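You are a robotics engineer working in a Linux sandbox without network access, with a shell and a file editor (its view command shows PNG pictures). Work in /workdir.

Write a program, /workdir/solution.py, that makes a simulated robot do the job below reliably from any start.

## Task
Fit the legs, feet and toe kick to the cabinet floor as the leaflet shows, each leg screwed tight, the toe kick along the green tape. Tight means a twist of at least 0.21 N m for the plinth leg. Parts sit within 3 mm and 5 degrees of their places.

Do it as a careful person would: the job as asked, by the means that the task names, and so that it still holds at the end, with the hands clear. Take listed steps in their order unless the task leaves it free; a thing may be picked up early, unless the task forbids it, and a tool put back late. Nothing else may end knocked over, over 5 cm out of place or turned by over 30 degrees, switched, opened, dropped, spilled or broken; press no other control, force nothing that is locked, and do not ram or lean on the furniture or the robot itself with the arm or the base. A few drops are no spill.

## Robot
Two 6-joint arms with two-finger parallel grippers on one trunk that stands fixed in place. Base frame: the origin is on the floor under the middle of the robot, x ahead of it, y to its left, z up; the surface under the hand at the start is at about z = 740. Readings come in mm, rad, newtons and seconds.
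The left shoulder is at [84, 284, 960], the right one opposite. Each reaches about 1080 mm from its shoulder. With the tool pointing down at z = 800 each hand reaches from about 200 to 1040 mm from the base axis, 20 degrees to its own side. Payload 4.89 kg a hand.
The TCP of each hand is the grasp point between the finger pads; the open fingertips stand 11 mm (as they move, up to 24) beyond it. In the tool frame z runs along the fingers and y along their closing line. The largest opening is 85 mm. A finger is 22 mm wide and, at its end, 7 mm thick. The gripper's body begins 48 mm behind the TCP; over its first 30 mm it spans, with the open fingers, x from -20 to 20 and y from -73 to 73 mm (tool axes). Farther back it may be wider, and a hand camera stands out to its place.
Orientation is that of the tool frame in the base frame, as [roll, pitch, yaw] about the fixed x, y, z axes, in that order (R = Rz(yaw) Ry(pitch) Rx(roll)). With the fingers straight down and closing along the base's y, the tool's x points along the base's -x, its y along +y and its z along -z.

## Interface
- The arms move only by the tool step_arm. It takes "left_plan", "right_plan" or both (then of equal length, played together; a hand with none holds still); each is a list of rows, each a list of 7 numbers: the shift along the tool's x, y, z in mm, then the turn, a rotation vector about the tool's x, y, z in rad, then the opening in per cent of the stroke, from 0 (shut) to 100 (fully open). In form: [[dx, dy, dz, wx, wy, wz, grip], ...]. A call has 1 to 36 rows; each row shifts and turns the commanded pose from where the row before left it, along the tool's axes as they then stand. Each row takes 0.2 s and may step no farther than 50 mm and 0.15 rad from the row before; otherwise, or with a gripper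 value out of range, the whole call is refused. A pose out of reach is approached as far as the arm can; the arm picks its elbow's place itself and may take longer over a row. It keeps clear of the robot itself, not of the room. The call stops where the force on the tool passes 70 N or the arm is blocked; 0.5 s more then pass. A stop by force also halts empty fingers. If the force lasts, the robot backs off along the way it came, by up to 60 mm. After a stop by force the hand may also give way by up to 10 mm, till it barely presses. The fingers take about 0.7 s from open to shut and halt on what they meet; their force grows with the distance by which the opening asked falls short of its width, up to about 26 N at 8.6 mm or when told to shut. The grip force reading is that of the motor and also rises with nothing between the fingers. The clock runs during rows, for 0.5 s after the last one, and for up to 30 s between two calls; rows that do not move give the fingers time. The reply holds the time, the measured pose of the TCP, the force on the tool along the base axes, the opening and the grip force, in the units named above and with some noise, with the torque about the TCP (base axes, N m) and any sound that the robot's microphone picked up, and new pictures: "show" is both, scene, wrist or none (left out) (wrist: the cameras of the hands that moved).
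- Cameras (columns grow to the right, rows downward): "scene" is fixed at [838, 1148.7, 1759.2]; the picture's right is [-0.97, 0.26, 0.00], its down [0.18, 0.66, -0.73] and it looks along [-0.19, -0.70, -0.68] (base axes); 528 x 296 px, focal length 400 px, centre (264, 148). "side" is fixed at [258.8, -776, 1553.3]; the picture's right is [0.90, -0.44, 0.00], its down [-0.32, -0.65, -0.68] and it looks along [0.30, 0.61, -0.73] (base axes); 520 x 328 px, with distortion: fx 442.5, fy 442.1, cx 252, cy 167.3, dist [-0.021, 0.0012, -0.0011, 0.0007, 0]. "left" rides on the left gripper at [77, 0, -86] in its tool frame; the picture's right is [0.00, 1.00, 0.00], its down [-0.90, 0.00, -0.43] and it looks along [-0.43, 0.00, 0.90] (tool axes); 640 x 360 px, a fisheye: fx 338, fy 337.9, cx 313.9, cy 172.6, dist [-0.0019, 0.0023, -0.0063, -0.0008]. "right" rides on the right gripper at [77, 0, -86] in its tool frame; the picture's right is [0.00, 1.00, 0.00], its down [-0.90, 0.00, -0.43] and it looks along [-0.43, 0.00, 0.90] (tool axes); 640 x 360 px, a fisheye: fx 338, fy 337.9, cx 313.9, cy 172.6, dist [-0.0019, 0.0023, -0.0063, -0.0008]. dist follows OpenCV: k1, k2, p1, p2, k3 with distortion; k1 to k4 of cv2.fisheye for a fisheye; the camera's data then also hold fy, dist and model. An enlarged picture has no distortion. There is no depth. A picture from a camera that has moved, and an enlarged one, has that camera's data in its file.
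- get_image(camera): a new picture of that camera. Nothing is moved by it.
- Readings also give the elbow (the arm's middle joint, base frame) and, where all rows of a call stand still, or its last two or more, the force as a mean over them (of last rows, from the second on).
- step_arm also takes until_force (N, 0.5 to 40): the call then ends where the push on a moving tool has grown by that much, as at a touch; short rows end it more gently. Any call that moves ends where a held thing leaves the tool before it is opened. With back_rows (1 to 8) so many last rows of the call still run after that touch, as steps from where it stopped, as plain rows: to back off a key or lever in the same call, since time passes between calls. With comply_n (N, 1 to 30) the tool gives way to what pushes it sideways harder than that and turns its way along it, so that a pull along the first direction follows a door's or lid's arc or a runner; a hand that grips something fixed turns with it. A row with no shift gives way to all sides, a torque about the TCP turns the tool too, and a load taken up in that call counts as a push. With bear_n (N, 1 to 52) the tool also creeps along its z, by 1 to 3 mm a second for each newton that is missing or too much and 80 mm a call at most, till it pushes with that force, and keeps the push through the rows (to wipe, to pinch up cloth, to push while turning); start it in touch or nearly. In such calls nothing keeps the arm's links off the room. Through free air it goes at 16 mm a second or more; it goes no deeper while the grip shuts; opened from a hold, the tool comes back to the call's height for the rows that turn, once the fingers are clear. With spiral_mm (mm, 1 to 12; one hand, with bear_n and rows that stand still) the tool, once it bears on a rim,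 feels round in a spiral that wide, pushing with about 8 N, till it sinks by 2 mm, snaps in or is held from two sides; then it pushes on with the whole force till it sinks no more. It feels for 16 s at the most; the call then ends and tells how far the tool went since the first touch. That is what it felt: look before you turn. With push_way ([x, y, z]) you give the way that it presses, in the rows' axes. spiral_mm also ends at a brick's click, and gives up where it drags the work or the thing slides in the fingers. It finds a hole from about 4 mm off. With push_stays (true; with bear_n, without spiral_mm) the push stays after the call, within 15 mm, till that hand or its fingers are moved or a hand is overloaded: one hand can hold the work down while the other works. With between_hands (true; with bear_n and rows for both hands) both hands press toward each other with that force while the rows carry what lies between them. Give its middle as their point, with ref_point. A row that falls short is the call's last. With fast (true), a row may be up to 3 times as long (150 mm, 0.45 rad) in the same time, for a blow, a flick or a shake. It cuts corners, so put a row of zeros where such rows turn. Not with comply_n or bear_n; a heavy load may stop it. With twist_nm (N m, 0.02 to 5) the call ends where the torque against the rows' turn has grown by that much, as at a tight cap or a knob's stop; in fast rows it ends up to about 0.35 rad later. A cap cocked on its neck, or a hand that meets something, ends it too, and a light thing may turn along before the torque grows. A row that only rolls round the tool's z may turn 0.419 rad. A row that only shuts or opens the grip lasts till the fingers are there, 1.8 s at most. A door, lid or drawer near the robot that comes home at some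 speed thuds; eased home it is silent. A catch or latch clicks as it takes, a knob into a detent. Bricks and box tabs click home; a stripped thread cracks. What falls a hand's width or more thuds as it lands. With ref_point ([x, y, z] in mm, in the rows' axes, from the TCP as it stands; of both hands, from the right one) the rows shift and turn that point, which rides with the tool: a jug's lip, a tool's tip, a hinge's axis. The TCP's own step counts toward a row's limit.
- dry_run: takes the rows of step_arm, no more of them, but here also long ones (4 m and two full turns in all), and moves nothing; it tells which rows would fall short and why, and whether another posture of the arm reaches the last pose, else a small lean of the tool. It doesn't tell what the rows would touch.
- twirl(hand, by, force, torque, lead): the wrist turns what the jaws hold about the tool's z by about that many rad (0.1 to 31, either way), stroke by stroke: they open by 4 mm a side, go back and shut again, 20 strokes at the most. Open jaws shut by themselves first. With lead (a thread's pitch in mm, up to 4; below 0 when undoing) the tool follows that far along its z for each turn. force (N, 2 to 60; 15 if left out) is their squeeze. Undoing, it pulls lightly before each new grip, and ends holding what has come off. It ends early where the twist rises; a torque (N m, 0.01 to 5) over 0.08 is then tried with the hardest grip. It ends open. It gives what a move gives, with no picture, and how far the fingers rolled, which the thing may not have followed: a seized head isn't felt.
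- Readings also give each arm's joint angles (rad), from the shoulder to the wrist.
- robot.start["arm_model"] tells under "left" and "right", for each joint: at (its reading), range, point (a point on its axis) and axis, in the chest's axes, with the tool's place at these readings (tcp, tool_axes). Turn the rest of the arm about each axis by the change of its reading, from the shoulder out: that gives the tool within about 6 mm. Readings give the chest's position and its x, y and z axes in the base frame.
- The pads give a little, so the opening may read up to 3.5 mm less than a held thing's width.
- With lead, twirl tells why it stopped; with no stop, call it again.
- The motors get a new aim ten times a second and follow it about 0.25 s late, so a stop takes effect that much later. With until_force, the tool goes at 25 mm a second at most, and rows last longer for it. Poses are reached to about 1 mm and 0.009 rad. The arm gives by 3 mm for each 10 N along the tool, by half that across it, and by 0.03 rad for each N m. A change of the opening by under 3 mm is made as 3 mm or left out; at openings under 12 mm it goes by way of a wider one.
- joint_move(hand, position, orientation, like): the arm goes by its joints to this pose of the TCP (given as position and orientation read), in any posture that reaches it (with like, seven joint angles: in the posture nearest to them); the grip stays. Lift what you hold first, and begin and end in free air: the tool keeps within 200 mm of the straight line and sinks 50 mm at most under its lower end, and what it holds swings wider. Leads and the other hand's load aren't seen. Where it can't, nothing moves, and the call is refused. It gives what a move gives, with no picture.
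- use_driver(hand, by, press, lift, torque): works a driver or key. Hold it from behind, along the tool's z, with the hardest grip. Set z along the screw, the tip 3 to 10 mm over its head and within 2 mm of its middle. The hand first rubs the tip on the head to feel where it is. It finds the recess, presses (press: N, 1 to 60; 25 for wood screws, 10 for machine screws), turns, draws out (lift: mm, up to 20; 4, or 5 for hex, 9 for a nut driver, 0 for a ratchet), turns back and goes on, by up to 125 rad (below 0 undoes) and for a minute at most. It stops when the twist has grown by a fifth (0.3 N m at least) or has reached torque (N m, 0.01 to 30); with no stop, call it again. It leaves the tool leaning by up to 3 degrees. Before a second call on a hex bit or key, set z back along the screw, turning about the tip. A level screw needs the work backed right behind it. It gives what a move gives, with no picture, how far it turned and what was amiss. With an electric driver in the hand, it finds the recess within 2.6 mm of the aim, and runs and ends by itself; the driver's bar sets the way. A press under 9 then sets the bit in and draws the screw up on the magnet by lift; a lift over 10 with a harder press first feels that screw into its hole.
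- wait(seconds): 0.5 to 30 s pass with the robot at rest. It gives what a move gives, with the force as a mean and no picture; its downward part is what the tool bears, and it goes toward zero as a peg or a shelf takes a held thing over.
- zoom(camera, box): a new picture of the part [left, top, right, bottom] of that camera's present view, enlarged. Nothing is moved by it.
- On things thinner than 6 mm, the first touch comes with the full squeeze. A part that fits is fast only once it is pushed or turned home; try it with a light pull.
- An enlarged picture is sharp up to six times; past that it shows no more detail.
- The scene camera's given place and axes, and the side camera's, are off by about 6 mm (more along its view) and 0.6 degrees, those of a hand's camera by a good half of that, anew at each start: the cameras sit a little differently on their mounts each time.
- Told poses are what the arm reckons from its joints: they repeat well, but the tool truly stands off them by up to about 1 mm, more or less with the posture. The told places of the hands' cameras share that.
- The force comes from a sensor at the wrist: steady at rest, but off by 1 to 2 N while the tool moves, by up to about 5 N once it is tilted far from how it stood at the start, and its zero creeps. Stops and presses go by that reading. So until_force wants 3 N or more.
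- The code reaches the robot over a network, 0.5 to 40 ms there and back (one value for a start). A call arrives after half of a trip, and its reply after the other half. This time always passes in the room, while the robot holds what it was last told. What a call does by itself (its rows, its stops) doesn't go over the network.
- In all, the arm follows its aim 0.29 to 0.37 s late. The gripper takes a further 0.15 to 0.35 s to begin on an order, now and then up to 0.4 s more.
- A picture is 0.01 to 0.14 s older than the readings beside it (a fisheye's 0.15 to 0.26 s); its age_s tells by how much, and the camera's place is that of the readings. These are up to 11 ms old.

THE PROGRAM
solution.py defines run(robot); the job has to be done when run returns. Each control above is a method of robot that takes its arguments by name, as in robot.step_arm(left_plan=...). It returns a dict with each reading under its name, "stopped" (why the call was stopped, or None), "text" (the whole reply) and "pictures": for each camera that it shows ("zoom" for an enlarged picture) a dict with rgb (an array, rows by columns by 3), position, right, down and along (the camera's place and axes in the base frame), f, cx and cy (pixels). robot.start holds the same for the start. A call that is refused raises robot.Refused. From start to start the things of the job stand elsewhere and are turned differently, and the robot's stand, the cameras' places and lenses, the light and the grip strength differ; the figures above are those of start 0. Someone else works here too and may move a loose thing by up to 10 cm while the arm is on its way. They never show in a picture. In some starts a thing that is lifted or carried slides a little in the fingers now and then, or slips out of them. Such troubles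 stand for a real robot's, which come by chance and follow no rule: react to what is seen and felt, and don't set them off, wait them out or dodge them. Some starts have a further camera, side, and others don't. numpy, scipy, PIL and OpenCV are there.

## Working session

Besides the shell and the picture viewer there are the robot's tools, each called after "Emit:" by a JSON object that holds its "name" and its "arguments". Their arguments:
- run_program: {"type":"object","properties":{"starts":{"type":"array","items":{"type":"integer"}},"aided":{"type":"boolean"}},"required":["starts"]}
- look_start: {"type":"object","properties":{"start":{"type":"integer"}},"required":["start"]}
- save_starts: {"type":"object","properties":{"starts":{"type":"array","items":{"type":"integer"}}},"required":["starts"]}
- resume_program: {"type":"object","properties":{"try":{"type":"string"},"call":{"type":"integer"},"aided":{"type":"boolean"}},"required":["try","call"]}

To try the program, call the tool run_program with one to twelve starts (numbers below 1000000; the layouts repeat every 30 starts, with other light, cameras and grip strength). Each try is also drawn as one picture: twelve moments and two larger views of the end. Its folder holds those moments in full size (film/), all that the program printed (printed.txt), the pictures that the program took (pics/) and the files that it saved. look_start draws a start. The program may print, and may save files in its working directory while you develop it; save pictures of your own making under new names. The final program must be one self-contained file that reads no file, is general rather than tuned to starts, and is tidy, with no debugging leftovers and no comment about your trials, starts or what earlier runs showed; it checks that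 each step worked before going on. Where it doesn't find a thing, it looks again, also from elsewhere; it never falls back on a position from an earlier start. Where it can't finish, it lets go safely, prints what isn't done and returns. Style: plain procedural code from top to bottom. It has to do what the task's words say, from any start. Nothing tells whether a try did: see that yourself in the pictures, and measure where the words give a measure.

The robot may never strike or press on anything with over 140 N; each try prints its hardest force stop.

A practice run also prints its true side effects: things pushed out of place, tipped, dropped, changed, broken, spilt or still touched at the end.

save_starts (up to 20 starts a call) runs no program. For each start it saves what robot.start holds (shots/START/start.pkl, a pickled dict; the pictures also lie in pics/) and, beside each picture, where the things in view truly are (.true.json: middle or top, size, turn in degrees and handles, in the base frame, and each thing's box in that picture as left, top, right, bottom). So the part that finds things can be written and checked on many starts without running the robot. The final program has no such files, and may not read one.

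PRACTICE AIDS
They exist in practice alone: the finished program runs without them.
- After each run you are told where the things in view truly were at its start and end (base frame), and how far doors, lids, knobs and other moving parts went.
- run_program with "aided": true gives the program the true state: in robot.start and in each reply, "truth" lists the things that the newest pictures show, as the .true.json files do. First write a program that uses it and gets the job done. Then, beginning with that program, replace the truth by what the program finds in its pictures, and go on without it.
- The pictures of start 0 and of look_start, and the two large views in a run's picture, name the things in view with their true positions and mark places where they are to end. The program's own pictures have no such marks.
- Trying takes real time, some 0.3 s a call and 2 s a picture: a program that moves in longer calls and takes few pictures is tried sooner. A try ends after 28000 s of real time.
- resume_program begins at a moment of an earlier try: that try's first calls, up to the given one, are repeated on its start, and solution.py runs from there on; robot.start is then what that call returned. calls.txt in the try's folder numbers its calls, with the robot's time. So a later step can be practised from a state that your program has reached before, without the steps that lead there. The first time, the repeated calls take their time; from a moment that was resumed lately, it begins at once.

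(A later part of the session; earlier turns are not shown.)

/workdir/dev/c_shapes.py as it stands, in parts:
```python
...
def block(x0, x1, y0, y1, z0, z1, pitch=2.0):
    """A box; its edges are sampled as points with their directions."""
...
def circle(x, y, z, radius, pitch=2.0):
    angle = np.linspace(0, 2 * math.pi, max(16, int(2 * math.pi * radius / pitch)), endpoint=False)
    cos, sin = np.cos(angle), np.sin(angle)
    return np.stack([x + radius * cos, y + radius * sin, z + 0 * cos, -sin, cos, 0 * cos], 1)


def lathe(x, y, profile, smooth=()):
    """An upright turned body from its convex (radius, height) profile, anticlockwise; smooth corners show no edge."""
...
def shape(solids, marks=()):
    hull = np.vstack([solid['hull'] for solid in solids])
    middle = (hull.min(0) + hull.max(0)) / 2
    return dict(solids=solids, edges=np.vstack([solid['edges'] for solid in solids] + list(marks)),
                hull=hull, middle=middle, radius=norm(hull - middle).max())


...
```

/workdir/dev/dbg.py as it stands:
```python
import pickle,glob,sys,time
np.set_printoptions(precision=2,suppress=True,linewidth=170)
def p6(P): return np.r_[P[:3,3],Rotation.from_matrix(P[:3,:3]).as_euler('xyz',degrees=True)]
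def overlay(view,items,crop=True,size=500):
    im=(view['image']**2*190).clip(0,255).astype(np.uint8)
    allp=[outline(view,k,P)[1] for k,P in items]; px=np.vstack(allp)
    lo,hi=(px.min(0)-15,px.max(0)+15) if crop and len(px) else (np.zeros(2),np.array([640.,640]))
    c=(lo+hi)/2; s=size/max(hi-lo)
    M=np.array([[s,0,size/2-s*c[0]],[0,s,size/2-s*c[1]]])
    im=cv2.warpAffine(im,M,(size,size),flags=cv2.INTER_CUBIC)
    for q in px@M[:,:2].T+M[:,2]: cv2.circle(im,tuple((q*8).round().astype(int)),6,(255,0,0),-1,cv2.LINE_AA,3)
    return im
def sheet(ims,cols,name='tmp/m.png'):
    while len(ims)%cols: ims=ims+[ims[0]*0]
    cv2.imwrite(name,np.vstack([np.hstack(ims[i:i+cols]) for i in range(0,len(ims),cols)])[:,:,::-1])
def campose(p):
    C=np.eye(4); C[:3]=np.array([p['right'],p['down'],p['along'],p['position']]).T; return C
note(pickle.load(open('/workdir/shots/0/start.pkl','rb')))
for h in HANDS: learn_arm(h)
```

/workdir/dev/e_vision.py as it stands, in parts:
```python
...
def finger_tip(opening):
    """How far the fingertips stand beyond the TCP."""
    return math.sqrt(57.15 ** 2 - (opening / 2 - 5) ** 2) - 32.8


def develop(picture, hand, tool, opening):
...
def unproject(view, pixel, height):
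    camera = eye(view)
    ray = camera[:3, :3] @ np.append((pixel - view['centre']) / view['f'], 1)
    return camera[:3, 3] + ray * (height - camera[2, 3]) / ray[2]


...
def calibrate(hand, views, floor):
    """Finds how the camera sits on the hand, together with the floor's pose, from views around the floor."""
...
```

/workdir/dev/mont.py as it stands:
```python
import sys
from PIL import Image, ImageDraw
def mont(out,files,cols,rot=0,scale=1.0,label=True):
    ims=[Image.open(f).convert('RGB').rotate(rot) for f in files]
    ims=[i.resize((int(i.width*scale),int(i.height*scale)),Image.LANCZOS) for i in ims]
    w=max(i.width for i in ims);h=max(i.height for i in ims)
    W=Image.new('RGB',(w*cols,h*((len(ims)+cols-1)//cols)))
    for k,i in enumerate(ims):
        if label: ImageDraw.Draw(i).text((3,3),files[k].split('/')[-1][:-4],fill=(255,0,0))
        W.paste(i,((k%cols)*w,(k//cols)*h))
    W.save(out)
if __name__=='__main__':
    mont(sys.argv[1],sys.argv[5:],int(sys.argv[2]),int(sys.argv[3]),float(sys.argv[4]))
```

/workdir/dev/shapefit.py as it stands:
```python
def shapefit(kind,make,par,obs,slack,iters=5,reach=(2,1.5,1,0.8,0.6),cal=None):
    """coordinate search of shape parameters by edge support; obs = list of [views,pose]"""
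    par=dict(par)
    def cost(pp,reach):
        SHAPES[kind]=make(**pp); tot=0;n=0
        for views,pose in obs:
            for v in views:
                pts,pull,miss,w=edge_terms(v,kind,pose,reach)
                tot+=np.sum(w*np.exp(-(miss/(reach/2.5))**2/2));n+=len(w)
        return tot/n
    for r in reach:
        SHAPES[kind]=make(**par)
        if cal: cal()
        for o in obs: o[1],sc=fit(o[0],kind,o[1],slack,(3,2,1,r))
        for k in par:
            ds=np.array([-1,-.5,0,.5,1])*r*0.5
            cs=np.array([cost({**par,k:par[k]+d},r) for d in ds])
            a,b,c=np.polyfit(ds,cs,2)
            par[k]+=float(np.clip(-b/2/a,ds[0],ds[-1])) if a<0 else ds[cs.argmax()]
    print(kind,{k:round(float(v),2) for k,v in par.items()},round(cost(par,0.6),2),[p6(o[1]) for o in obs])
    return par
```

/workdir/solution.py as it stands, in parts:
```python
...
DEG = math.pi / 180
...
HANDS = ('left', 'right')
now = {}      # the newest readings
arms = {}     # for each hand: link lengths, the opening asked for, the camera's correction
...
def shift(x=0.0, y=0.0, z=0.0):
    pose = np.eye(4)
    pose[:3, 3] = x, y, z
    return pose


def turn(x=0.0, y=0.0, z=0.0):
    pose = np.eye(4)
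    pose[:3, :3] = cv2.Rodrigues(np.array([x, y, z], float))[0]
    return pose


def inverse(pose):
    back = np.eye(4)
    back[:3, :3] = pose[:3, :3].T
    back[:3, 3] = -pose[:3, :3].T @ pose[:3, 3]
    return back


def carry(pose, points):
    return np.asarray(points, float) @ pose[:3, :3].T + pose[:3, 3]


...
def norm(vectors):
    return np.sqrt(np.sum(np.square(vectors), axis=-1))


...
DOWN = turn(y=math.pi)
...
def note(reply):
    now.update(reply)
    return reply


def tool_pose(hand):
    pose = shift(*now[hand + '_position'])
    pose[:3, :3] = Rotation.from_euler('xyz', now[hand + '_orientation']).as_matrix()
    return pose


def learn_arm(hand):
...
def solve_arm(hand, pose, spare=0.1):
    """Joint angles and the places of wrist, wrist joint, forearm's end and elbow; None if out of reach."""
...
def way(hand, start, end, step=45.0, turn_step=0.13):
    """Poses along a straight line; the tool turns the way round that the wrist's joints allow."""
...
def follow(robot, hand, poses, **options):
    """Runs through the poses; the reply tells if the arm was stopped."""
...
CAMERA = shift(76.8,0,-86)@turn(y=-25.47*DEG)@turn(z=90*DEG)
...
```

View /workdir/tmp/m.png

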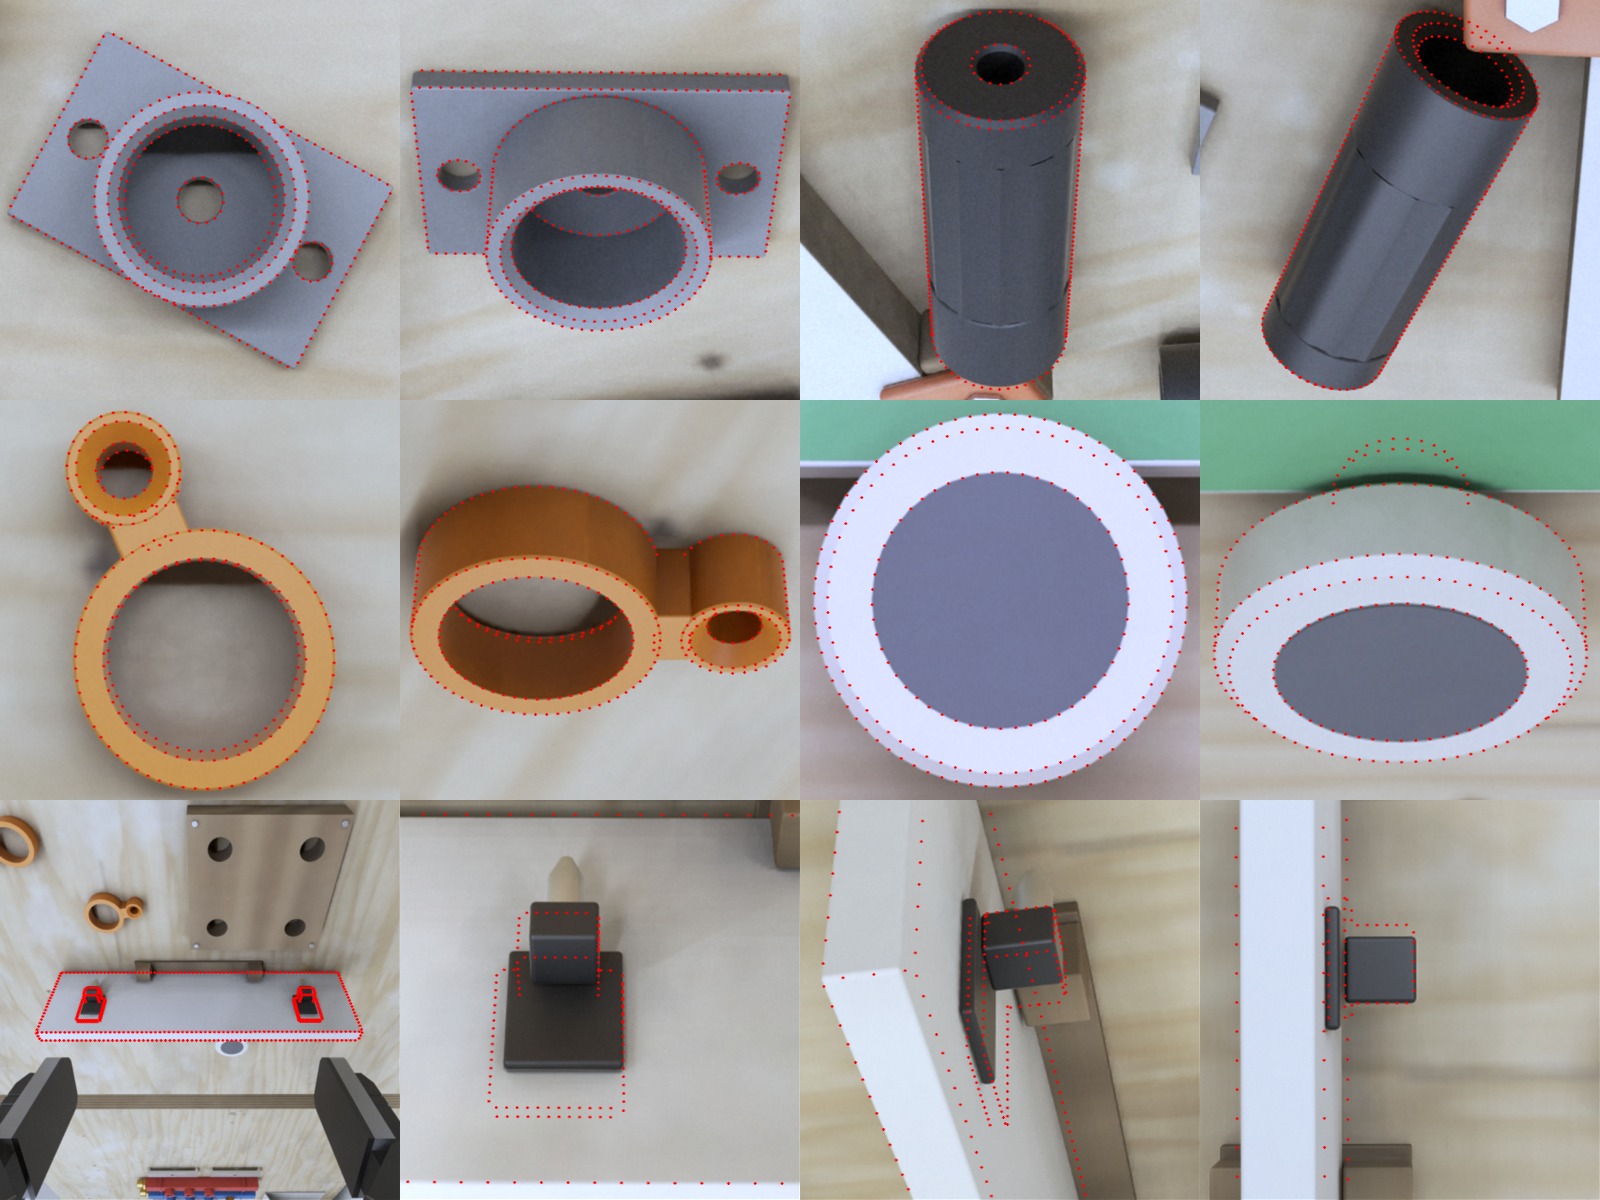

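```bash
cd /workdir; cat > dev/xp.py <<'E'
import pickle
np.set_printoptions(precision=2,suppress=True,linewidth=170)
def p6(P): return np.r_[P[:3,3],Rotation.from_matrix(P[:3,:3]).as_euler('xyz',degrees=True)]
def st(tag,h,r):
    extra=[l for l in r['text'].split('\n') if not l.startswith(('left_','right_','chest','t:','left joints','right joints'))]
    print(tag,now['t'],p6(tool_pose(h)@inverse(DOWN)),now[h+'_force'],now[h+'_moment'],now[h+'_gripper_width'],now[h+'_grip_force'],extra)
def mv(robot,h,P,tag=None,step=45,hold=2,**kw):
    r=follow(robot,h,way(h,tool_pose(h),P,step)+[P]*hold,**kw)
    if tag or r['stopped']: st(tag,h,r)
    return r
def gr(robot,h,w,tag=None):
    arms[h]['opening']=w
    r=note(robot.step_arm(**{h+'_plan':[[0,0,0,0,0,0,w/0.85]]}))
    if tag: st(tag,h,r)
def still(robot,h,n,tag=None,**kw):
    r=note(robot.step_arm(**{h+'_plan':[[0,0,0,0,0,0,arms[h]['opening']/0.85]]*n},**kw))
    if tag: st(tag,h,r)
def zm(robot,h,P,half,name):
    c=carry(inverse(tool_pose(h)@CAMERA),P); th=math.atan2(norm(c[:2]),c[2]); u=np.array([313.9,172.6])+338*th*c[:2]/max(norm(c[:2]),1e-6); s=338*math.atan(half/norm(c))
    z=robot.zoom(camera=h,box=[float(max(0,u[0]-s)),float(max(0,u[1]-s)),float(min(640,u[0]+s)),float(min(360,u[1]+s))])
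    p=z['pictures']['zoom'];p['tool']=tool_pose(h);p['hand']=h;p['w']=now[h+'_gripper_width'];p['truth']=z.get('truth')
    pickle.dump(p,open(name+'.pkl','wb')); cv2.imwrite(name+'.png',p['rgb'][:,:,::-1])
    return z
def tr(z,name,P):
    t=min((t for t in z['truth'] if t['name']==name),key=lambda t:norm(np.array(t['centre'])-P)); print('   truth',t)
def aimp(P,yaw,lean,dist):
    R=turn(z=yaw*DEG)@turn(y=(25.47-lean)*DEG)@DOWN; C=R@CAMERA
    R[:3,3]=np.array(P)-C[:3,2]*dist-C[:3,3]; return R
E
cat dev/[a-z]_*.py dev/xp.py - > solution.py <<'E'
def run(robot):
    note(robot.start)
    for h in HANDS: learn_arm(h)
    h='right'
    mv(robot,h,shift(400,-600,1100)@DOWN,'fast',hold=0)
    still(robot,h,1,'zero row'); still(robot,h,1,'zero row')
    h='left'
    S=shift(548,372.4,740)@turn(z=-118.3*DEG)
    g=shift(z=7+finger_tip(42.6))@DOWN
    mv(robot,h,shift(z=90)@S@g,'above'); gr(robot,h,60)
    mv(robot,h,S@g,'at',20); gr(robot,h,0,'grip')
    mv(robot,h,shift(z=70)@S@g,'lift',20)
    tr(zm(robot,h,carry(tool_pose(h),[0,0,20]),48,'sock_hand'),'leg socket',S[:3,3])
    T=shift(589+62.6,70.4+125,758)@turn(z=-90*DEG)
    mv(robot,h,shift(z=52)@T@g,'over'); mv(robot,h,shift(z=22)@T@g,'over',10)
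    mv(robot,h,shift(z=-2)@T@g,'down',3,0,until_force=8)
    still(robot,h,2,'still'); still(robot,h,2,'still')
    mv(robot,h,tool_pose(h)@shift(z=2),'push2',3,2); still(robot,h,2,'still')
    still(robot,h,5,'bear',bear_n=20); still(robot,h,2,'still')
    gr(robot,h,56,'open'); mv(robot,h,shift(z=100)@T@g,'up',20)
    tr(zm(robot,h,T[:3,3]+[0,0,10],48,'sock_set'),'leg socket',T[:3,3])
    # leg
    L=shift(492.6,310.5,756)@turn(z=155*DEG)@turn(y=-90*DEG)
    G=shift(*carry(L,[0,0,64]))@turn(z=-25*DEG)@turn(y=45*DEG)@DOWN
    G=shift(z=11)@G@shift(z=0)
    G[:3,3]+=L[:3,2]*8
    g=inverse(L)@G
    mv(robot,h,shift(z=150)@G,'above leg'); mv(robot,h,shift(z=60)@G,None,20); gr(robot,h,46)
    zm(robot,h,carry(L,[0,0,43]),55,'leg_pre')
    mv(robot,h,G,'at leg',5,0,until_force=8); gr(robot,h,0,'grip')
    mv(robot,h,shift(z=120)@G,'lift',20)
    tr(zm(robot,h,carry(tool_pose(h)@inverse(g),[0,0,43]),55,'leg_hand'),'plinth leg',L[:3,3])
    T=shift(589+62.6,70.4+125,763)
    T=T@turn(z=180*DEG)
    print(p6(T@g@inverse(DOWN)),solve_arm(h,T@g))
    mv(robot,h,shift(z=60)@T@g,'over'); mv(robot,h,shift(z=30)@T@g,'over',10)
    tr(zm(robot,h,carry(tool_pose(h)@inverse(g),[0,0,30]),65,'leg_over'),'plinth leg',T[:3,3])
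    mv(robot,h,shift(z=0)@T@g,'down',3,0,until_force=8); still(robot,h,2,'still')
    gr(robot,h,60,'open'); mv(robot,h,shift(z=80)@T@g,'up',20)
    g2=shift(z=86)@turn(z=180*DEG)@DOWN
    mv(robot,h,shift(z=70)@T@g2,'top')
    tr(zm(robot,h,T[:3,3]+[0,0,50],60,'leg_set'),'plinth leg',T[:3,3])
    mv(robot,h,shift(z=0)@T@g2,'top',10)
    for k in range(3):
        r=note(robot.twirl(hand=h,by=31,force=15,torque=0.28,lead=1.25)); st('twirl',h,r)
        tr(zm(robot,h,T[:3,3]+[0,0,50],60,f'leg_tw{k}'),'plinth leg',T[:3,3])
E
```

```text
(no output)
```

Emit:
{"name": "run_program", "arguments": {"starts": [0], "aided": true}}

```text
start 0: the program ran to its end; ended at 196 s after 45 calls; force stops 0; side effects: none; picture: runs/008_start0/film.png
truly, at the start (base frame, mm): leg socket middle [548.0, 372.0, 753.0], turned -118.0 degrees; glide foot middle [735.0, 74.0, 757.0], turned -63.0 degrees; leg socket middle [488.0, 499.0, 753.0], turned 143.0 degrees; glide foot middle [885.0, -194.0, 757.0], turned 4.0 degrees; leg socket middle [628.0, 573.0, 753.0], turned -53.0 degrees; glide foot middle [734.0, -73.0, 757.0], turned 101.0 degrees; leg socket middle [353.0, 324.0, 753.0], turned 154.0 degrees; glide foot middle [688.0, -484.0, 757.0], turned -102.0 degrees; toe kick hanger middle [453.0, -200.0, 748.0], turned 113.0 degrees; toe kick hanger middle [547.0, -271.0, 748.0], turned -79.0 degrees; toe kick board middle [640.0, -361.0, 794.0], turned 180.0 degrees; plinth leg middle [379.0, 62.0, 756.0], turned -78.0 degrees; plinth leg middle [634.0, 339.0, 756.0], turned 72.0 degrees; plinth leg middle [533.0, 292.0, 756.0], turned 155.0 degrees; plinth leg middle [772.0, 245.0, 756.0], turned 64.0 degrees
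truly, at the end (base frame, mm): leg socket middle [652.0, 196.0, 771.0], turned -89.0 degrees; glide foot middle [735.0, 74.0, 757.0], turned -63.0 degrees; leg socket middle [488.0, 499.0, 753.0], turned 143.0 degrees; glide foot middle [885.0, -194.0, 757.0], turned 4.0 degrees; leg socket middle [628.0, 573.0, 753.0], turned -53.0 degrees; glide foot middle [734.0, -73.0, 757.0], turned 101.0 degrees; leg socket middle [353.0, 324.0, 753.0], turned 154.0 degrees; glide foot middle [688.0, -484.0, 757.0], turned -102.0 degrees; toe kick hanger middle [453.0, -200.0, 748.0], turned 113.0 degrees; toe kick hanger middle [547.0, -271.0, 748.0], turned -79.0 degrees; toe kick board middle [640.0, -361.0, 794.0], turned 180.0 degrees; plinth leg middle [379.0, 62.0, 756.0], turned -78.0 degrees; plinth leg middle [634.0, 339.0, 756.0], turned 72.0 degrees; plinth leg middle [652.0, 195.0, 806.0], turned -175.0 degrees; plinth leg middle [772.0, 245.0, 756.0], turned 64.0 degrees; cabinet leg leaflet middle [960.0, 78.0, 873.0], turned -90.0 degrees
  -45.   -0. ] (array([-0.21,  0.62,  2.19,  3.58,  1.72,  0.15]), array([[ 469.45,  195.4 , 1006.15],
       [ 399.48,  210.38,  936.17],
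       [ 426.05,  334.49,  936.17],
       [ 299.31,  361.63, 1306.1 ]]))
over 52.2 [640.5  195.   895.3    0.09 -45.09  -0.44] [-0.6, 1.7, 0.1] [-0.19, 0.06, -0.27] 32.1 25.3 []
over 54.1 [640.6  195.   865.1    0.09 -45.03   0.09] [-0.9, 0.5, 0.2] [-0.07, 0.03, -0.14] 32.1 25.6 []
   truth {'name': 'plinth leg', 'centre': [657.0, 195.0, 837.0], 'size': [32.0, 32.0, 86.0], 'yaw': -180.0, 'tilt': 1, 'foot_top_z': [794.0, 880.0]}
down 56.2 [639.8  195.1  853.9    0.09 -45.03   0.09] [-0.7, 1.7, 2.2] [-0.19, 0.18, -0.27] 32.1 26.1 ["stopped in row 7 (left hand): the force on the tool changed by as much as was asked; the commanded pose now lies on the row's line, as far along as the tool got"]
still 57.3 [640.1  195.   854.1    0.09 -45.03   0.09] [-1.0, 1.6, 1.1] [-0.18, 0.13, -0.25] 32.1 25.9 []
open 58.6 [640.1  195.   854.1    0.09 -45.03   0.09] [0.1, 1.7, 0.7] [-0.2, 0.13, -0.27] 59.9 0.0 []
up 60.5 [640.9  196.   915.2    0.09 -45.03   0.09] [-0.7, 0.9, 0.1] [-0.11, 0.0, -0.2] 59.9 0.0 []
top 63.0 [651.9  195.1  919.    -0.21   0.    -0.26] [0.5, 0.1, 0.1] [-0.01, 0.05, 0.01] 59.9 0.1 []
   truth {'name': 'plinth leg', 'centre': [652.0, 195.0, 811.0], 'size': [32.0, 32.0, 86.0], 'yaw': -178.0, 'tilt': 0, 'foot_top_z': [768.0, 854.0]}
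top 65.8 [651.7  195.3  849.6   -0.09   0.    -0.26] [0.2, -0.5, 0.6] [0.08, 0.03, 0.01] 59.9 0.1 []
twirl 134.5 [ 651.2   195.2   846.3     0.21   -0.52 -159.09] [0.5, -0.1, -0.2] [0.02, 0.09, 0.02] 48.1 0.0 ['fingers rolled: 18.5', 'strokes: 7']
   truth {'name': 'plinth leg', 'centre': [652.0, 195.0, 807.0], 'size': [32.0, 32.0, 86.0], 'yaw': -156.0, 'tilt': 0, 'foot_top_z': [764.0, 850.0]}
twirl 183.2 [652.   194.8  844.9   -0.21   0.57  -7.31] [0.2, -0.2, 0.5] [0.05, 0.01, 0.02] 48.3 0.1 ['fingers rolled: 6.615', 'strokes: 5', 'stopped: the twist at the wrist rose to the torque asked for']
   truth {'name': 'plinth leg', 'centre': [652.0, 195.0, 806.0], 'size': [32.0, 32.0, 86.0], 'yaw': -173.0, 'tilt': 0, 'foot_top_z': [763.0, 849.0]}
twirl 196.5 [652.2  194.8  845.     0.02   0.69  -7.88] [0.4, -0.2, 0.2] [0.05, 0.04, 0.01] 47.2 0.1 ['fingers rolled: 0.0', 'strokes: 2', 'stopped: the twist at the wrist rose to the torque asked for']
   truth {'name': 'plinth leg', 'centre': [652.0, 195.0, 806.0], 'size': [32.0, 32.0, 86.0], 'yaw': -175.0, 'tilt': 0, 'foot_top_z': [763.0, 849.0]}
```

```bash
cd /workdir/runs/008_start0; head -24 printed.txt | cut -c1-220; python3 ../../dev/mont.py ../../tmp/m.png 4 0 0.55 sock_hand.png sock_set.png leg_pre.png leg_hand.png leg_over.png leg_set.png leg_tw1.png
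```

```text
fast 3.1 [ 400.1  -599.2  1098.9     0.21   -0.11    0.02] [0.5, 0.6, -0.4] [-0.08, 0.08, 0.0] 85.3 0.0 []
zero row 4.0 [ 400.1  -599.5  1099.1    -0.03    0.     -0.03] [0.2, 0.7, -0.1] [-0.09, 0.03, 0.0] 85.3 0.1 []
zero row 5.0 [ 400.1  -599.5  1099.2    -0.03    0.     -0.03] [0.2, 0.7, -0.1] [-0.08, 0.02, 0.01] 85.3 0.1 []
above 9.3 [ 547.6   372.5   858.2    -0.21   -0.23 -118.29] [0.3, -0.1, 0.6] [0.03, 0.03, 0.03] 85.3 0.1 []
at 12.7 [ 548.1   372.8   769.4     0.21    0.29 -118.29] [0.4, -0.5, 0.7] [0.09, 0.05, 0.03] 60.5 0.0 []
grip 14.7 [ 548.    372.7   769.5     0.21    0.29 -118.29] [0.2, -0.7, 1.0] [0.13, 0.03, 0.04] 42.9 25.8 []
lift 16.6 [ 548.3   372.6   839.2    -0.09   -0.23 -118.29] [0.0, -0.1, -0.7] [0.04, -0.01, 0.01] 42.9 26.1 []
   truth {'name': 'leg socket', 'centre': [549.0, 372.0, 823.0], 'size': [72.0, 46.0, 27.0], 'yaw': -118.0, 'tilt': 1, 'foot_top_z': [809.0, 837.0]}
over 18.8 [652.   195.3  838.4    0.09   0.11 -89.87] [0.2, 0.3, 0.1] [-0.03, 0.02, 0.01] 42.9 25.9 []
over 20.5 [651.6  195.5  809.5    0.09   0.11 -89.87] [0.4, -0.1, 0.1] [0.03, 0.05, 0.02] 42.9 25.9 []
down 23.0 [651.5  195.3  787.1    0.21   0.11 -89.87] [-0.2, 0.2, 4.6] [-0.09, 0.11, -0.02] 42.9 25.5 []
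still 24.1 [651.6  195.2  787.1    0.09   0.11 -89.87] [-0.6, 0.2, 4.6] [-0.07, -0.09, -0.01] 42.9 25.4 []
still 25.2 [651.7  195.2  787.1    0.21   0.11 -89.87] [0.3, 0.0, 4.7] [-0.05, 0.11, 0.01] 42.9 25.5 []
push2 26.5 [652.3  195.4  787.4    0.21   0.11 -89.99] [-2.8, 0.5, 9.8] [0.04, -0.17, -0.04] 42.9 26.1 []
still 27.6 [652.3  195.4  787.3    0.21   0.11 -89.99] [-3.2, 0.4, 10.9] [0.09, -0.05, 0.02] 42.9 25.8 []
bear 29.4 [652.3  195.3  787.2    0.32   0.11 -90.05] [-1.9, 0.6, 17.1] [-0.06, 0.12, 0.05] 42.9 25.5 []
still 30.5 [652.3  195.3  787.2    0.38   0.11 -89.99] [-2.0, 0.8, 17.0] [-0.04, 0.11, 0.02] 42.9 26.0 []
open 32.2 [652.3  195.4  787.2    0.38   0.11 -89.99] [0.4, 0.1, 0.5] [0.0, 0.05, 0.01] 55.9 0.0 []
up 34.3 [651.6  195.5  878.6   -0.21  -0.29 -89.99] [0.8, -0.6, -0.4] [0.09, 0.11, 0.0] 55.9 0.1 []
   truth {'name': 'leg socket', 'centre': [653.0, 194.0, 771.0], 'size': [72.0, 46.0, 27.0], 'yaw': -90.0, 'tilt': 0, 'foot_top_z': [758.0, 785.0]}
above leg 37.9 [558.8  280.1  917.9   -0.21  45.32 -25.3 ] [0.5, -0.5, -0.3] [0.12, 0.08, 0.08] 55.9 0.0 []
at leg 44.7 [557.9  281.   771.5    0.38  45.09 -24.9 ] [1.5, -0.2, 1.2] [0.12, 0.06, 0.12] 45.6 0.0 ["stopped in row 13 (left hand): the force on the tool changed by as much as was asked; the commanded pose now lies on 
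grip 46.2 [557.8  280.7  771.7    0.49  45.09 -24.79] [1.0, -0.9, 0.9] [0.13, 0.05, 0.09] 32.1 25.7 []
lift 48.5 [557.5  279.9  887.1   -0.21  44.98 -24.79] [1.6, -0.2, -1.2] [0.1, 0.23, 0.17] 32.1 25.1 []
```

View /workdir/tmp/m.png

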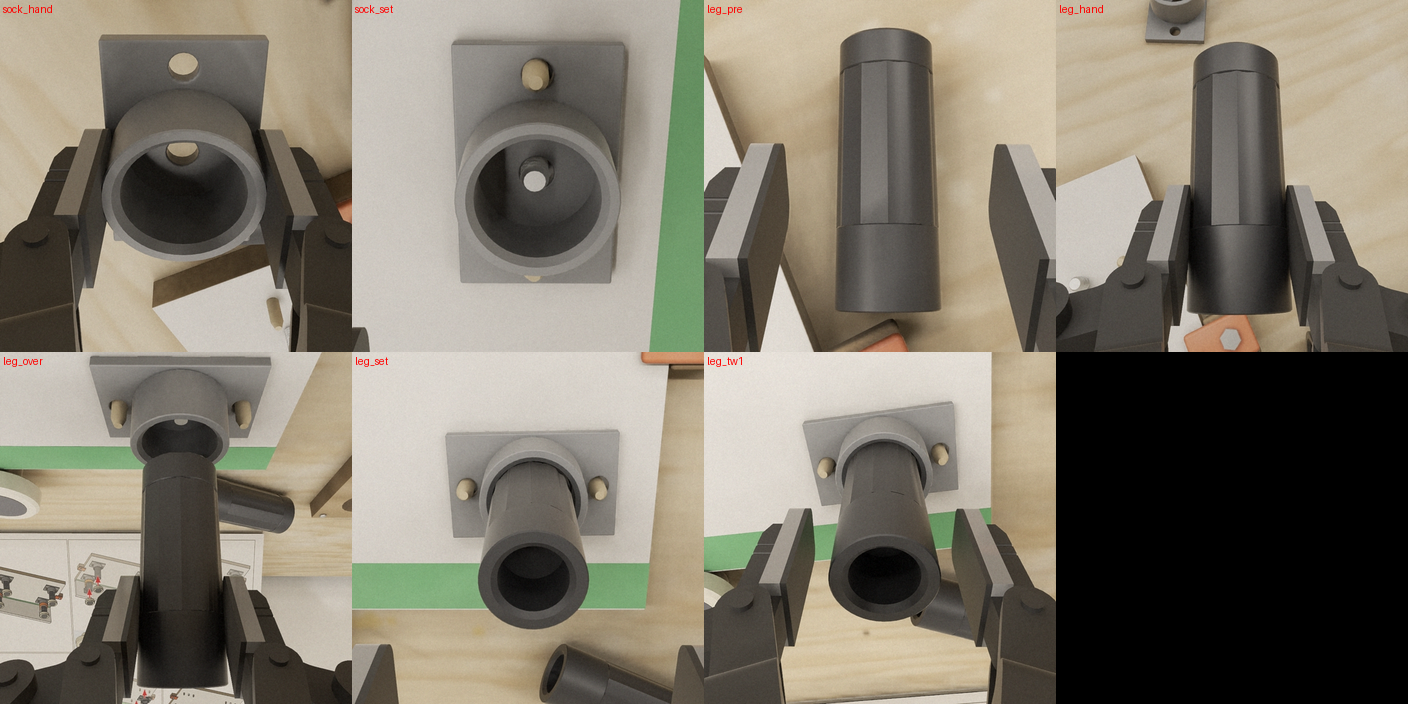

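```bash
cd /workdir; cat dev/[a-z]_*.py dev/xp.py - > solution.py <<'E'
def run(robot):
    note(robot.start)
    for h in HANDS: learn_arm(h)
    mv(robot,'left',shift(330,680,1100)@DOWN)
    h='right'
    def view(P,yaw,lean,dist,half,name):
        T=aimp(P,yaw,lean,dist)
        if solve_arm(h,T) is None: print('no',name); return
        c=tool_pose(h)
        if c[2,3]<1000: mv(robot,h,shift(z=1000-c[2,3])@c,hold=0)
        if T[2,3]<1000: mv(robot,h,shift(z=1000-T[2,3])@T,hold=0)
        mv(robot,h,T,hold=4); zm(robot,h,np.array(P,float),half,name)
    for k,(yaw,lean) in enumerate(((0,45),(90,45),(-90,45),(0,0),(150,20))): view([592,-32,758],yaw,lean,400,210,f'cal{k}')
    view([753,-56,757],90,0,220,40,'foot0'); view([800,-447,757],40,40,260,40,'foot1')
    view([705,-340,760],0,0,330,110,'rack0'); view([705,-340,760],0,55,380,110,'rack1')
    view([735,290,750],30,10,330,110,'lrack0'); view([735,290,750],30,55,380,110,'lrack1')
    view([640,-472,750],0,0,330,110,'stand0'); view([640,-472,750],-90,55,380,110,'stand1')
    view([592,-220,760],0,0,230,45,'clamp0'); view([592,-220,760],0,55,300,45,'clamp1')
    view([686,-587,790],75,50,420,200,'board0'); view([565,-555,790],75,60,330,60,'board1'); view([565,-555,790],20,60,330,60,'board2'); view([565,-565,790],-15,0,260,60,'board3')
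    view([930,-150,820],50,55,450,220,'leaf0'); view([964,-33,873],0,45,450,230,'leaf1'); view([1000,-200,820],90,55,450,220,'leaf2')
E
```

```text
(no output)
```

Emit:
{"name": "run_program", "arguments": {"starts": [14], "aided": true}}

```text
start 14: the program ran to its end; ended at 118 s after 71 calls; force stops 0; side effects: none; picture: runs/009_start14/film.png
truly, at the start (base frame, mm): leg socket middle [393.0, 204.0, 753.0], turned -49.0 degrees; glide foot middle [753.0, -56.0, 757.0], turned 146.0 degrees; leg socket middle [531.0, 399.0, 753.0], turned -89.0 degrees; glide foot middle [662.0, -475.0, 761.0], turned 29.0 degrees; leg socket middle [413.0, 351.0, 753.0], turned -146.0 degrees; glide foot middle [800.0, -447.0, 757.0], turned 41.0 degrees; leg socket middle [683.0, 474.0, 753.0], turned -131.0 degrees; glide foot middle [740.0, -208.0, 757.0], turned -157.0 degrees; toe kick hanger middle [352.0, -337.0, 748.0], turned -95.0 degrees; toe kick hanger middle [328.0, -164.0, 748.0], turned 79.0 degrees; toe kick board middle [686.0, -587.0, 790.0], turned -15.0 degrees; plinth leg middle [621.0, 337.0, 756.0], turned -124.0 degrees; plinth leg middle [753.0, 115.0, 756.0], turned 58.0 degrees; plinth leg middle [692.0, 188.0, 756.0], turned -4.0 degrees; plinth leg middle [830.0, 406.0, 756.0], turned 171.0 degrees; cabinet leg leaflet middle [964.0, -33.0, 873.0], turned -90.0 degrees
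truly, at the end (base frame, mm): leg socket middle [393.0, 204.0, 753.0], turned -49.0 degrees; glide foot middle [753.0, -56.0, 757.0], turned 146.0 degrees; leg socket middle [531.0, 399.0, 753.0], turned -89.0 degrees; glide foot middle [662.0, -475.0, 761.0], turned 29.0 degrees; leg socket middle [413.0, 351.0, 753.0], turned -146.0 degrees; glide foot middle [800.0, -447.0, 757.0], turned 41.0 degrees; leg socket middle [683.0, 474.0, 753.0], turned -131.0 degrees; glide foot middle [740.0, -208.0, 757.0], turned -157.0 degrees; toe kick hanger middle [352.0, -337.0, 748.0], turned -95.0 degrees; toe kick hanger middle [328.0, -164.0, 748.0], turned 79.0 degrees; toe kick board middle [686.0, -587.0, 790.0], turned -15.0 degrees; plinth leg middle [621.0, 337.0, 756.0], turned -124.0 degrees; plinth leg middle [753.0, 115.0, 756.0], turned 58.0 degrees; plinth leg middle [692.0, 188.0, 756.0], turned -4.0 degrees; plinth leg middle [830.0, 406.0, 756.0], turned 171.0 degrees; cabinet leg leaflet middle [964.0, -33.0, 873.0], turned -90.0 degrees
no lrack0
no leaf2
```

```bash
cd /workdir/runs/009_start14; python3 ../../dev/mont.py ../../tmp/m.png 5 180 0.55 foot?.png rack?.png lrack1.png stand?.png clamp?.png board[123].png leaf?.png; python3 -c "
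import pickle
print([t for t in pickle.load(open('leaf1.pkl','rb'))['truth'] if 'leaf' in t['name']])"
```

```text
[{'name': 'cabinet leg leaflet', 'centre': [964.0, -33.0, 873.0], 'size': [420.0, 193.0, 265.0], 'yaw': -90.0, 'tilt': 0, 'foot_top_z': [740.0, 1005.0]}]
```

View /workdir/tmp/m.png

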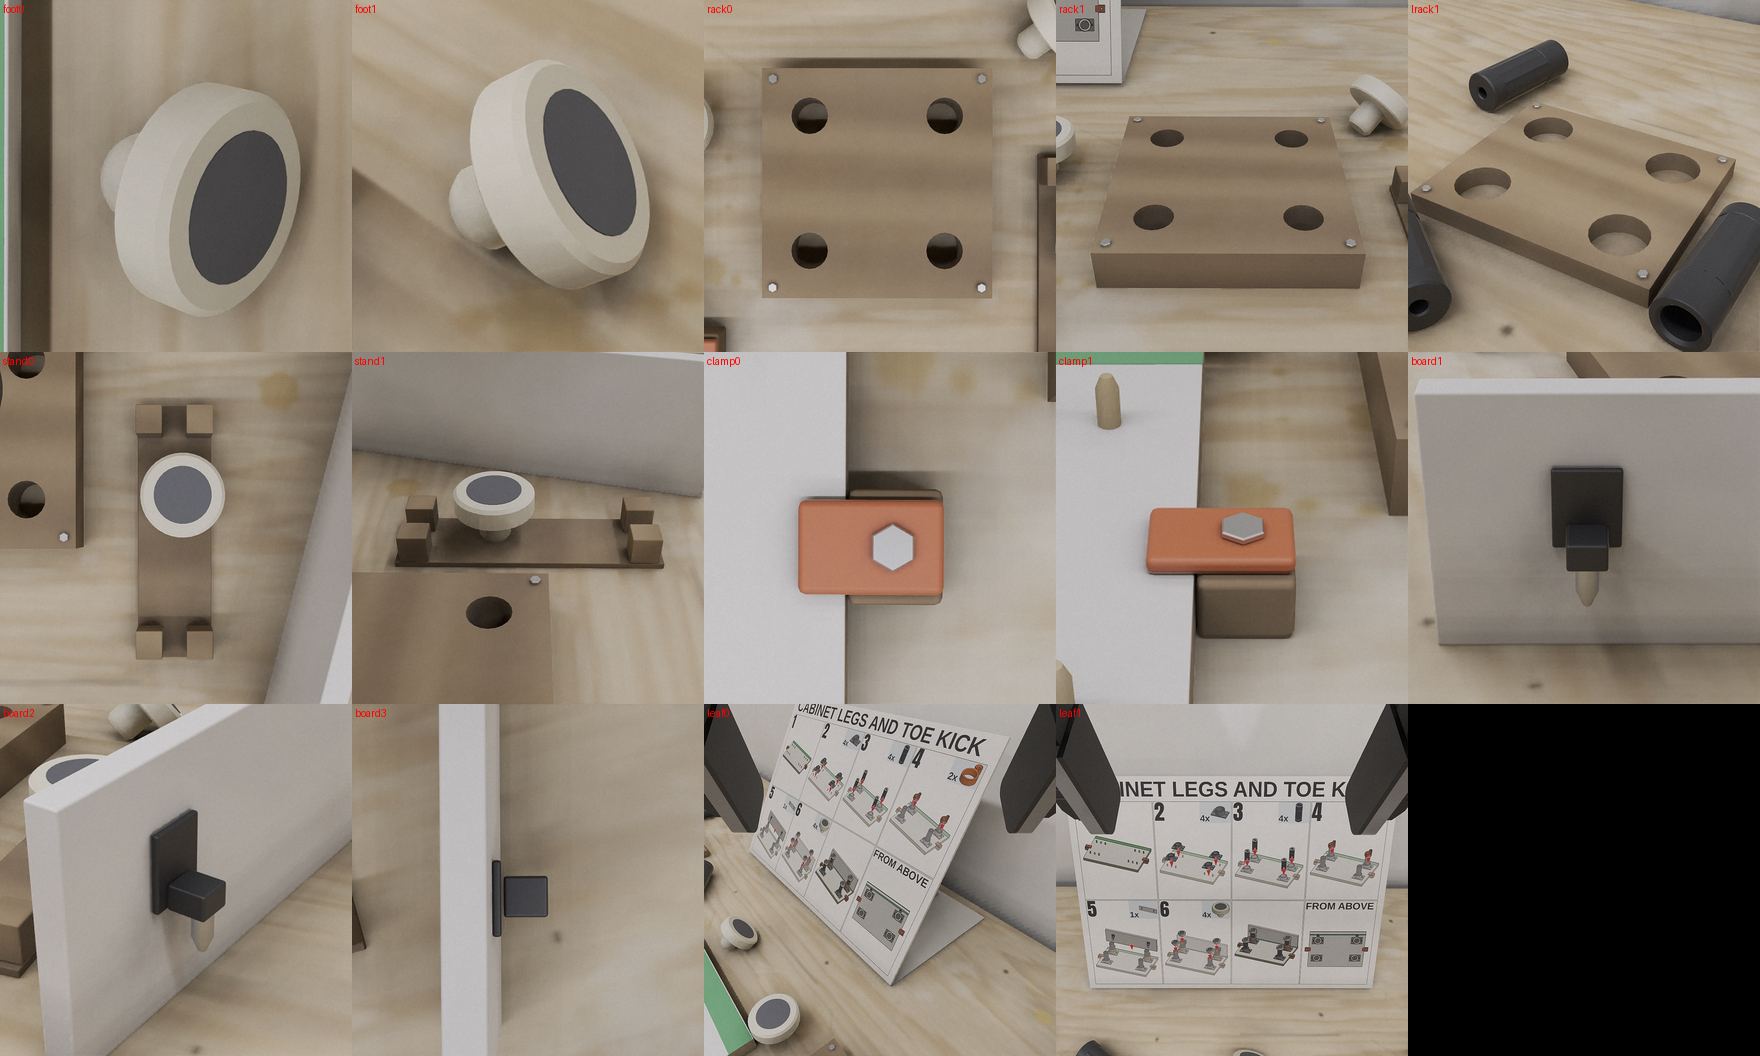

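```bash
cd /workdir; cat >> dev/dbg.py <<'E'
def load(f):
    p=pickle.load(open(f,'rb')) if isinstance(f,str) else f
    T=campose(p)@inverse(CAMERA); T[:3,3]=p['tool'][:3,3]
    return develop(p,p['hand'],T,p.get('w',85))
E
cat dev/shapefit.py - <<'E' | ./t.sh
L=lambda n: load(f'runs/009_start14/{n}.pkl')
S=[(x,y) for x in (62.6,-61.4) for y in (-125,125)]
SHAPES['floor']=shape([block(-124.5, 124.5, -180, 180, 0, 18, 5)]
                + [lathe(x, y + d, [(0, 18), (3.5, 18), (3.5, 30), (1.8, 34), (0, 34)]) for x, y in S for d in (-28, 28)]
                + [lathe(x, y, [(0, 18), (4, 18), (4, 29), (2.8, 31), (0, 31)]) for x, y in S],
                [block(101, 124.5, -180, 180, 18, 18, 5)['edges']])
V=[L(f'cal{k}') for k in range(5)]
best=max(((*fit(V,'floor',shift(592+dx,-32+dy,740),(9,9,3,.01,.01,1),(4,3,2)),) for dx in (-8,0,8) for dy in (-8,0,8)),key=lambda t:t[1])
F,sc=calibrate('right',V,best[0]); print(p6(F),sc,p6(arms['right']['mount']))
pickle.dump(arms['right']['mount'],open('tmp/mount14.pkl','wb'))
def U(n,x,y,z): return unproject(L(n),639.5-np.array([x%352,y%352])/0.55,740+z)-F[:3,3]
print('rack',U('rack0',762,68,24),U('rack0',992,297,24),U('rack0',809,115,24),U('rack0',944,250,24),'obl',U('rack1',1091,253,24),U('rack1',1097,287,0))
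print('lrack',[U('lrack1',*p,12) for p in ((1536,102),(1734,158),(1652,292),(1411,191),(1548,128),(1672,168),(1619,235),(1482,183))],U('lrack1',1650,307,0))
print('stand',U('stand0',135,405,20),U('stand0',161,431,20),U('stand0',212,658,20),U('stand1',396,567,0),U('stand1',396,537,20),U('stand1',663,568,0))
print('clamp',U('clamp0',798,500,22),U('clamp0',943,594,22),U('clamp0',941,604,18),U('clamp0',893,547,25))
print('leaf',U('leaf1',1089,988,2),U('leaf1',1373,988,2),U('leaf1',1230,775,265),U('leaf0',891,985,0),U('leaf0',1009,738,265),U('leaf0',984,917,0),'wall',U('leaf1',1400,887,0),U('leaf0',1045,935,0))
ims=[]
def do(kind,make,par,names,pose,slack=(3,3,.02,.02,.02,3),**kw):
    obs=[[[L(n) for n in names],pose]]
    shapefit(kind,make,par,obs,slack,**kw)
    for v in obs[0][0]: ims.append(overlay(v,[(kind,obs[0][1])],size=330))
def mkb(t,l,h,y,pw,p0,p1,pt,bw,b0,b1,bt,px,pr,pz,ptz):
    return shape([block(-t, t, -l, l, 0, h, 5)]
                + [block(-pt, -t, s - pw, s + pw, p0, p1) for s in (-y, y)]
                + [block(-bt, -t, s - bw, s + bw, b0, b1) for s in (-y, y)]
                + [lathe(-px,s,[(0,ptz),(1.5,ptz),(pr,pz),(pr,b0),(0,b0)]) for s in (-y,y)])
do('board',mkb,dict(t=8,l=180,h=100,y=125,pw=12,p0=44,p1=74,pt=11,bw=7,b0=43,b1=55,bt=23,px=16,pr=4,pz=30,ptz=24),['board0','board1','board2','board3'],shift(686,-587,740)@turn(z=75*DEG)@shift(7.5),reach=(3,3,2,2,1.5,1,.8))
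mkf=lambda r,z0,z1,rc,rf,sr,sh,sb:shape([lathe(0, 0, [(0, 0), (sb, 0), (sr, sh), (sr, z0), (0, z0)]),lathe(0, 0, [(0, z0), (r, z0), (r, z1), (rc, 34), (0, 34)])], [circle(0, 0, 34, rf)])
for n,c in (('foot0',(753,-56,757)),('foot1',(800,-447,757))):
    P=max((fit([L(n)],'foot',shift(*c)@turn(z=a*DEG)@turn(y=52*DEG)@shift(z=-17),(3,3,.5,5,5,9)) for a in range(0,360,10)),key=lambda t:t[1])[0]
    do('foot',mkf,dict(r=25,z0=21,z1=32,rc=23,rf=17,sr=10,sh=4,sb=7),[n],P,(3,3,.1,5,5,9))
sheet(ims,6)
E
```

```text
[588.85 -30.17 739.84  -0.02  -0.02  -0.26] 0.7901512384414673 [ 2.11  3.59  3.86  0.37 -0.18  0.04]
rack [ 186.41 -234.27   24.16] [  40.61 -379.59   24.16] [ 156.51 -263.94   24.16] [  70.56 -349.24   24.16] obl [  42.48 -234.38   24.16] [  41.04 -234.72    0.16]
lrack [array([212.98, 401.53,  12.16]), array([213.03, 244.54,  12.16]), array([ 75.78, 241.82,  12.16]), array([ 79.03, 404.82,  12.16]), array([184.54, 372.44,  12.16]), array([181.75, 275.61,  12.16]), array([106.  , 275.55,  12.16]), array([107.39, 372.14,  12.16])] [ 76.62 242.42   0.16]
stand [ 129.47 -415.2    20.16] [ 113.23 -431.26   20.16] [ -28.19 -462.18   20.16] [ 132.23 -415.8     0.16] [ 130.43 -419.54   20.16] [ -30.83 -415.63    0.16]
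clamp [  12.34 -167.64   22.16] [ -11.37 -204.27   22.16] [ -14.26 -204.06   18.16] [   0.58 -191.57   25.16]
leaf [278.53 211.1    2.16] [ 279.64 -215.28    2.16] [430.57  -0.09 265.16] [ 282.52 -210.18    0.16] [ 424.95 -214.99  265.16] [ 474.9  -209.47    0.16] wall [ 491.49 -336.78    0.16] [ 509.22 -289.15    0.16]
board {'t': 6.47, 'l': 179.78, 'h': 99.44, 'y': 125.35, 'pw': 11.95, 'p0': 42.49, 'p1': 73.53, 'pt': 7.34, 'bw': 6.6, 'b0': 43.88, 'b1': 53.19, 'bt': 24.4, 'px': 19.68, 'pr': 3.92, 'pz': 32.96, 'ptz': 27.62} 0.57 [array([ 688.28, -578.24,  740.02,    0.03,   -0.01,   75.02])]
foot {'r': 25.08, 'z0': 20.89, 'z1': 31.89, 'rc': 23.02, 'rf': 17.15, 'sr': 9.88, 'sh': 2.24, 'sb': 8.39} 0.75 [array([739.79, -53.07, 746.54,   2.26,  51.79, -13.81])]
foot {'r': 24.99, 'z0': 20.79, 'z1': 31.87, 'rc': 22.99, 'rf': 17.13, 'sr': 9.88, 'sh': 1.34, 'sb': 8.4} 0.75 [array([ 791.44, -435.87,  746.44,   -1.29,   51.98,  -57.66])]
```

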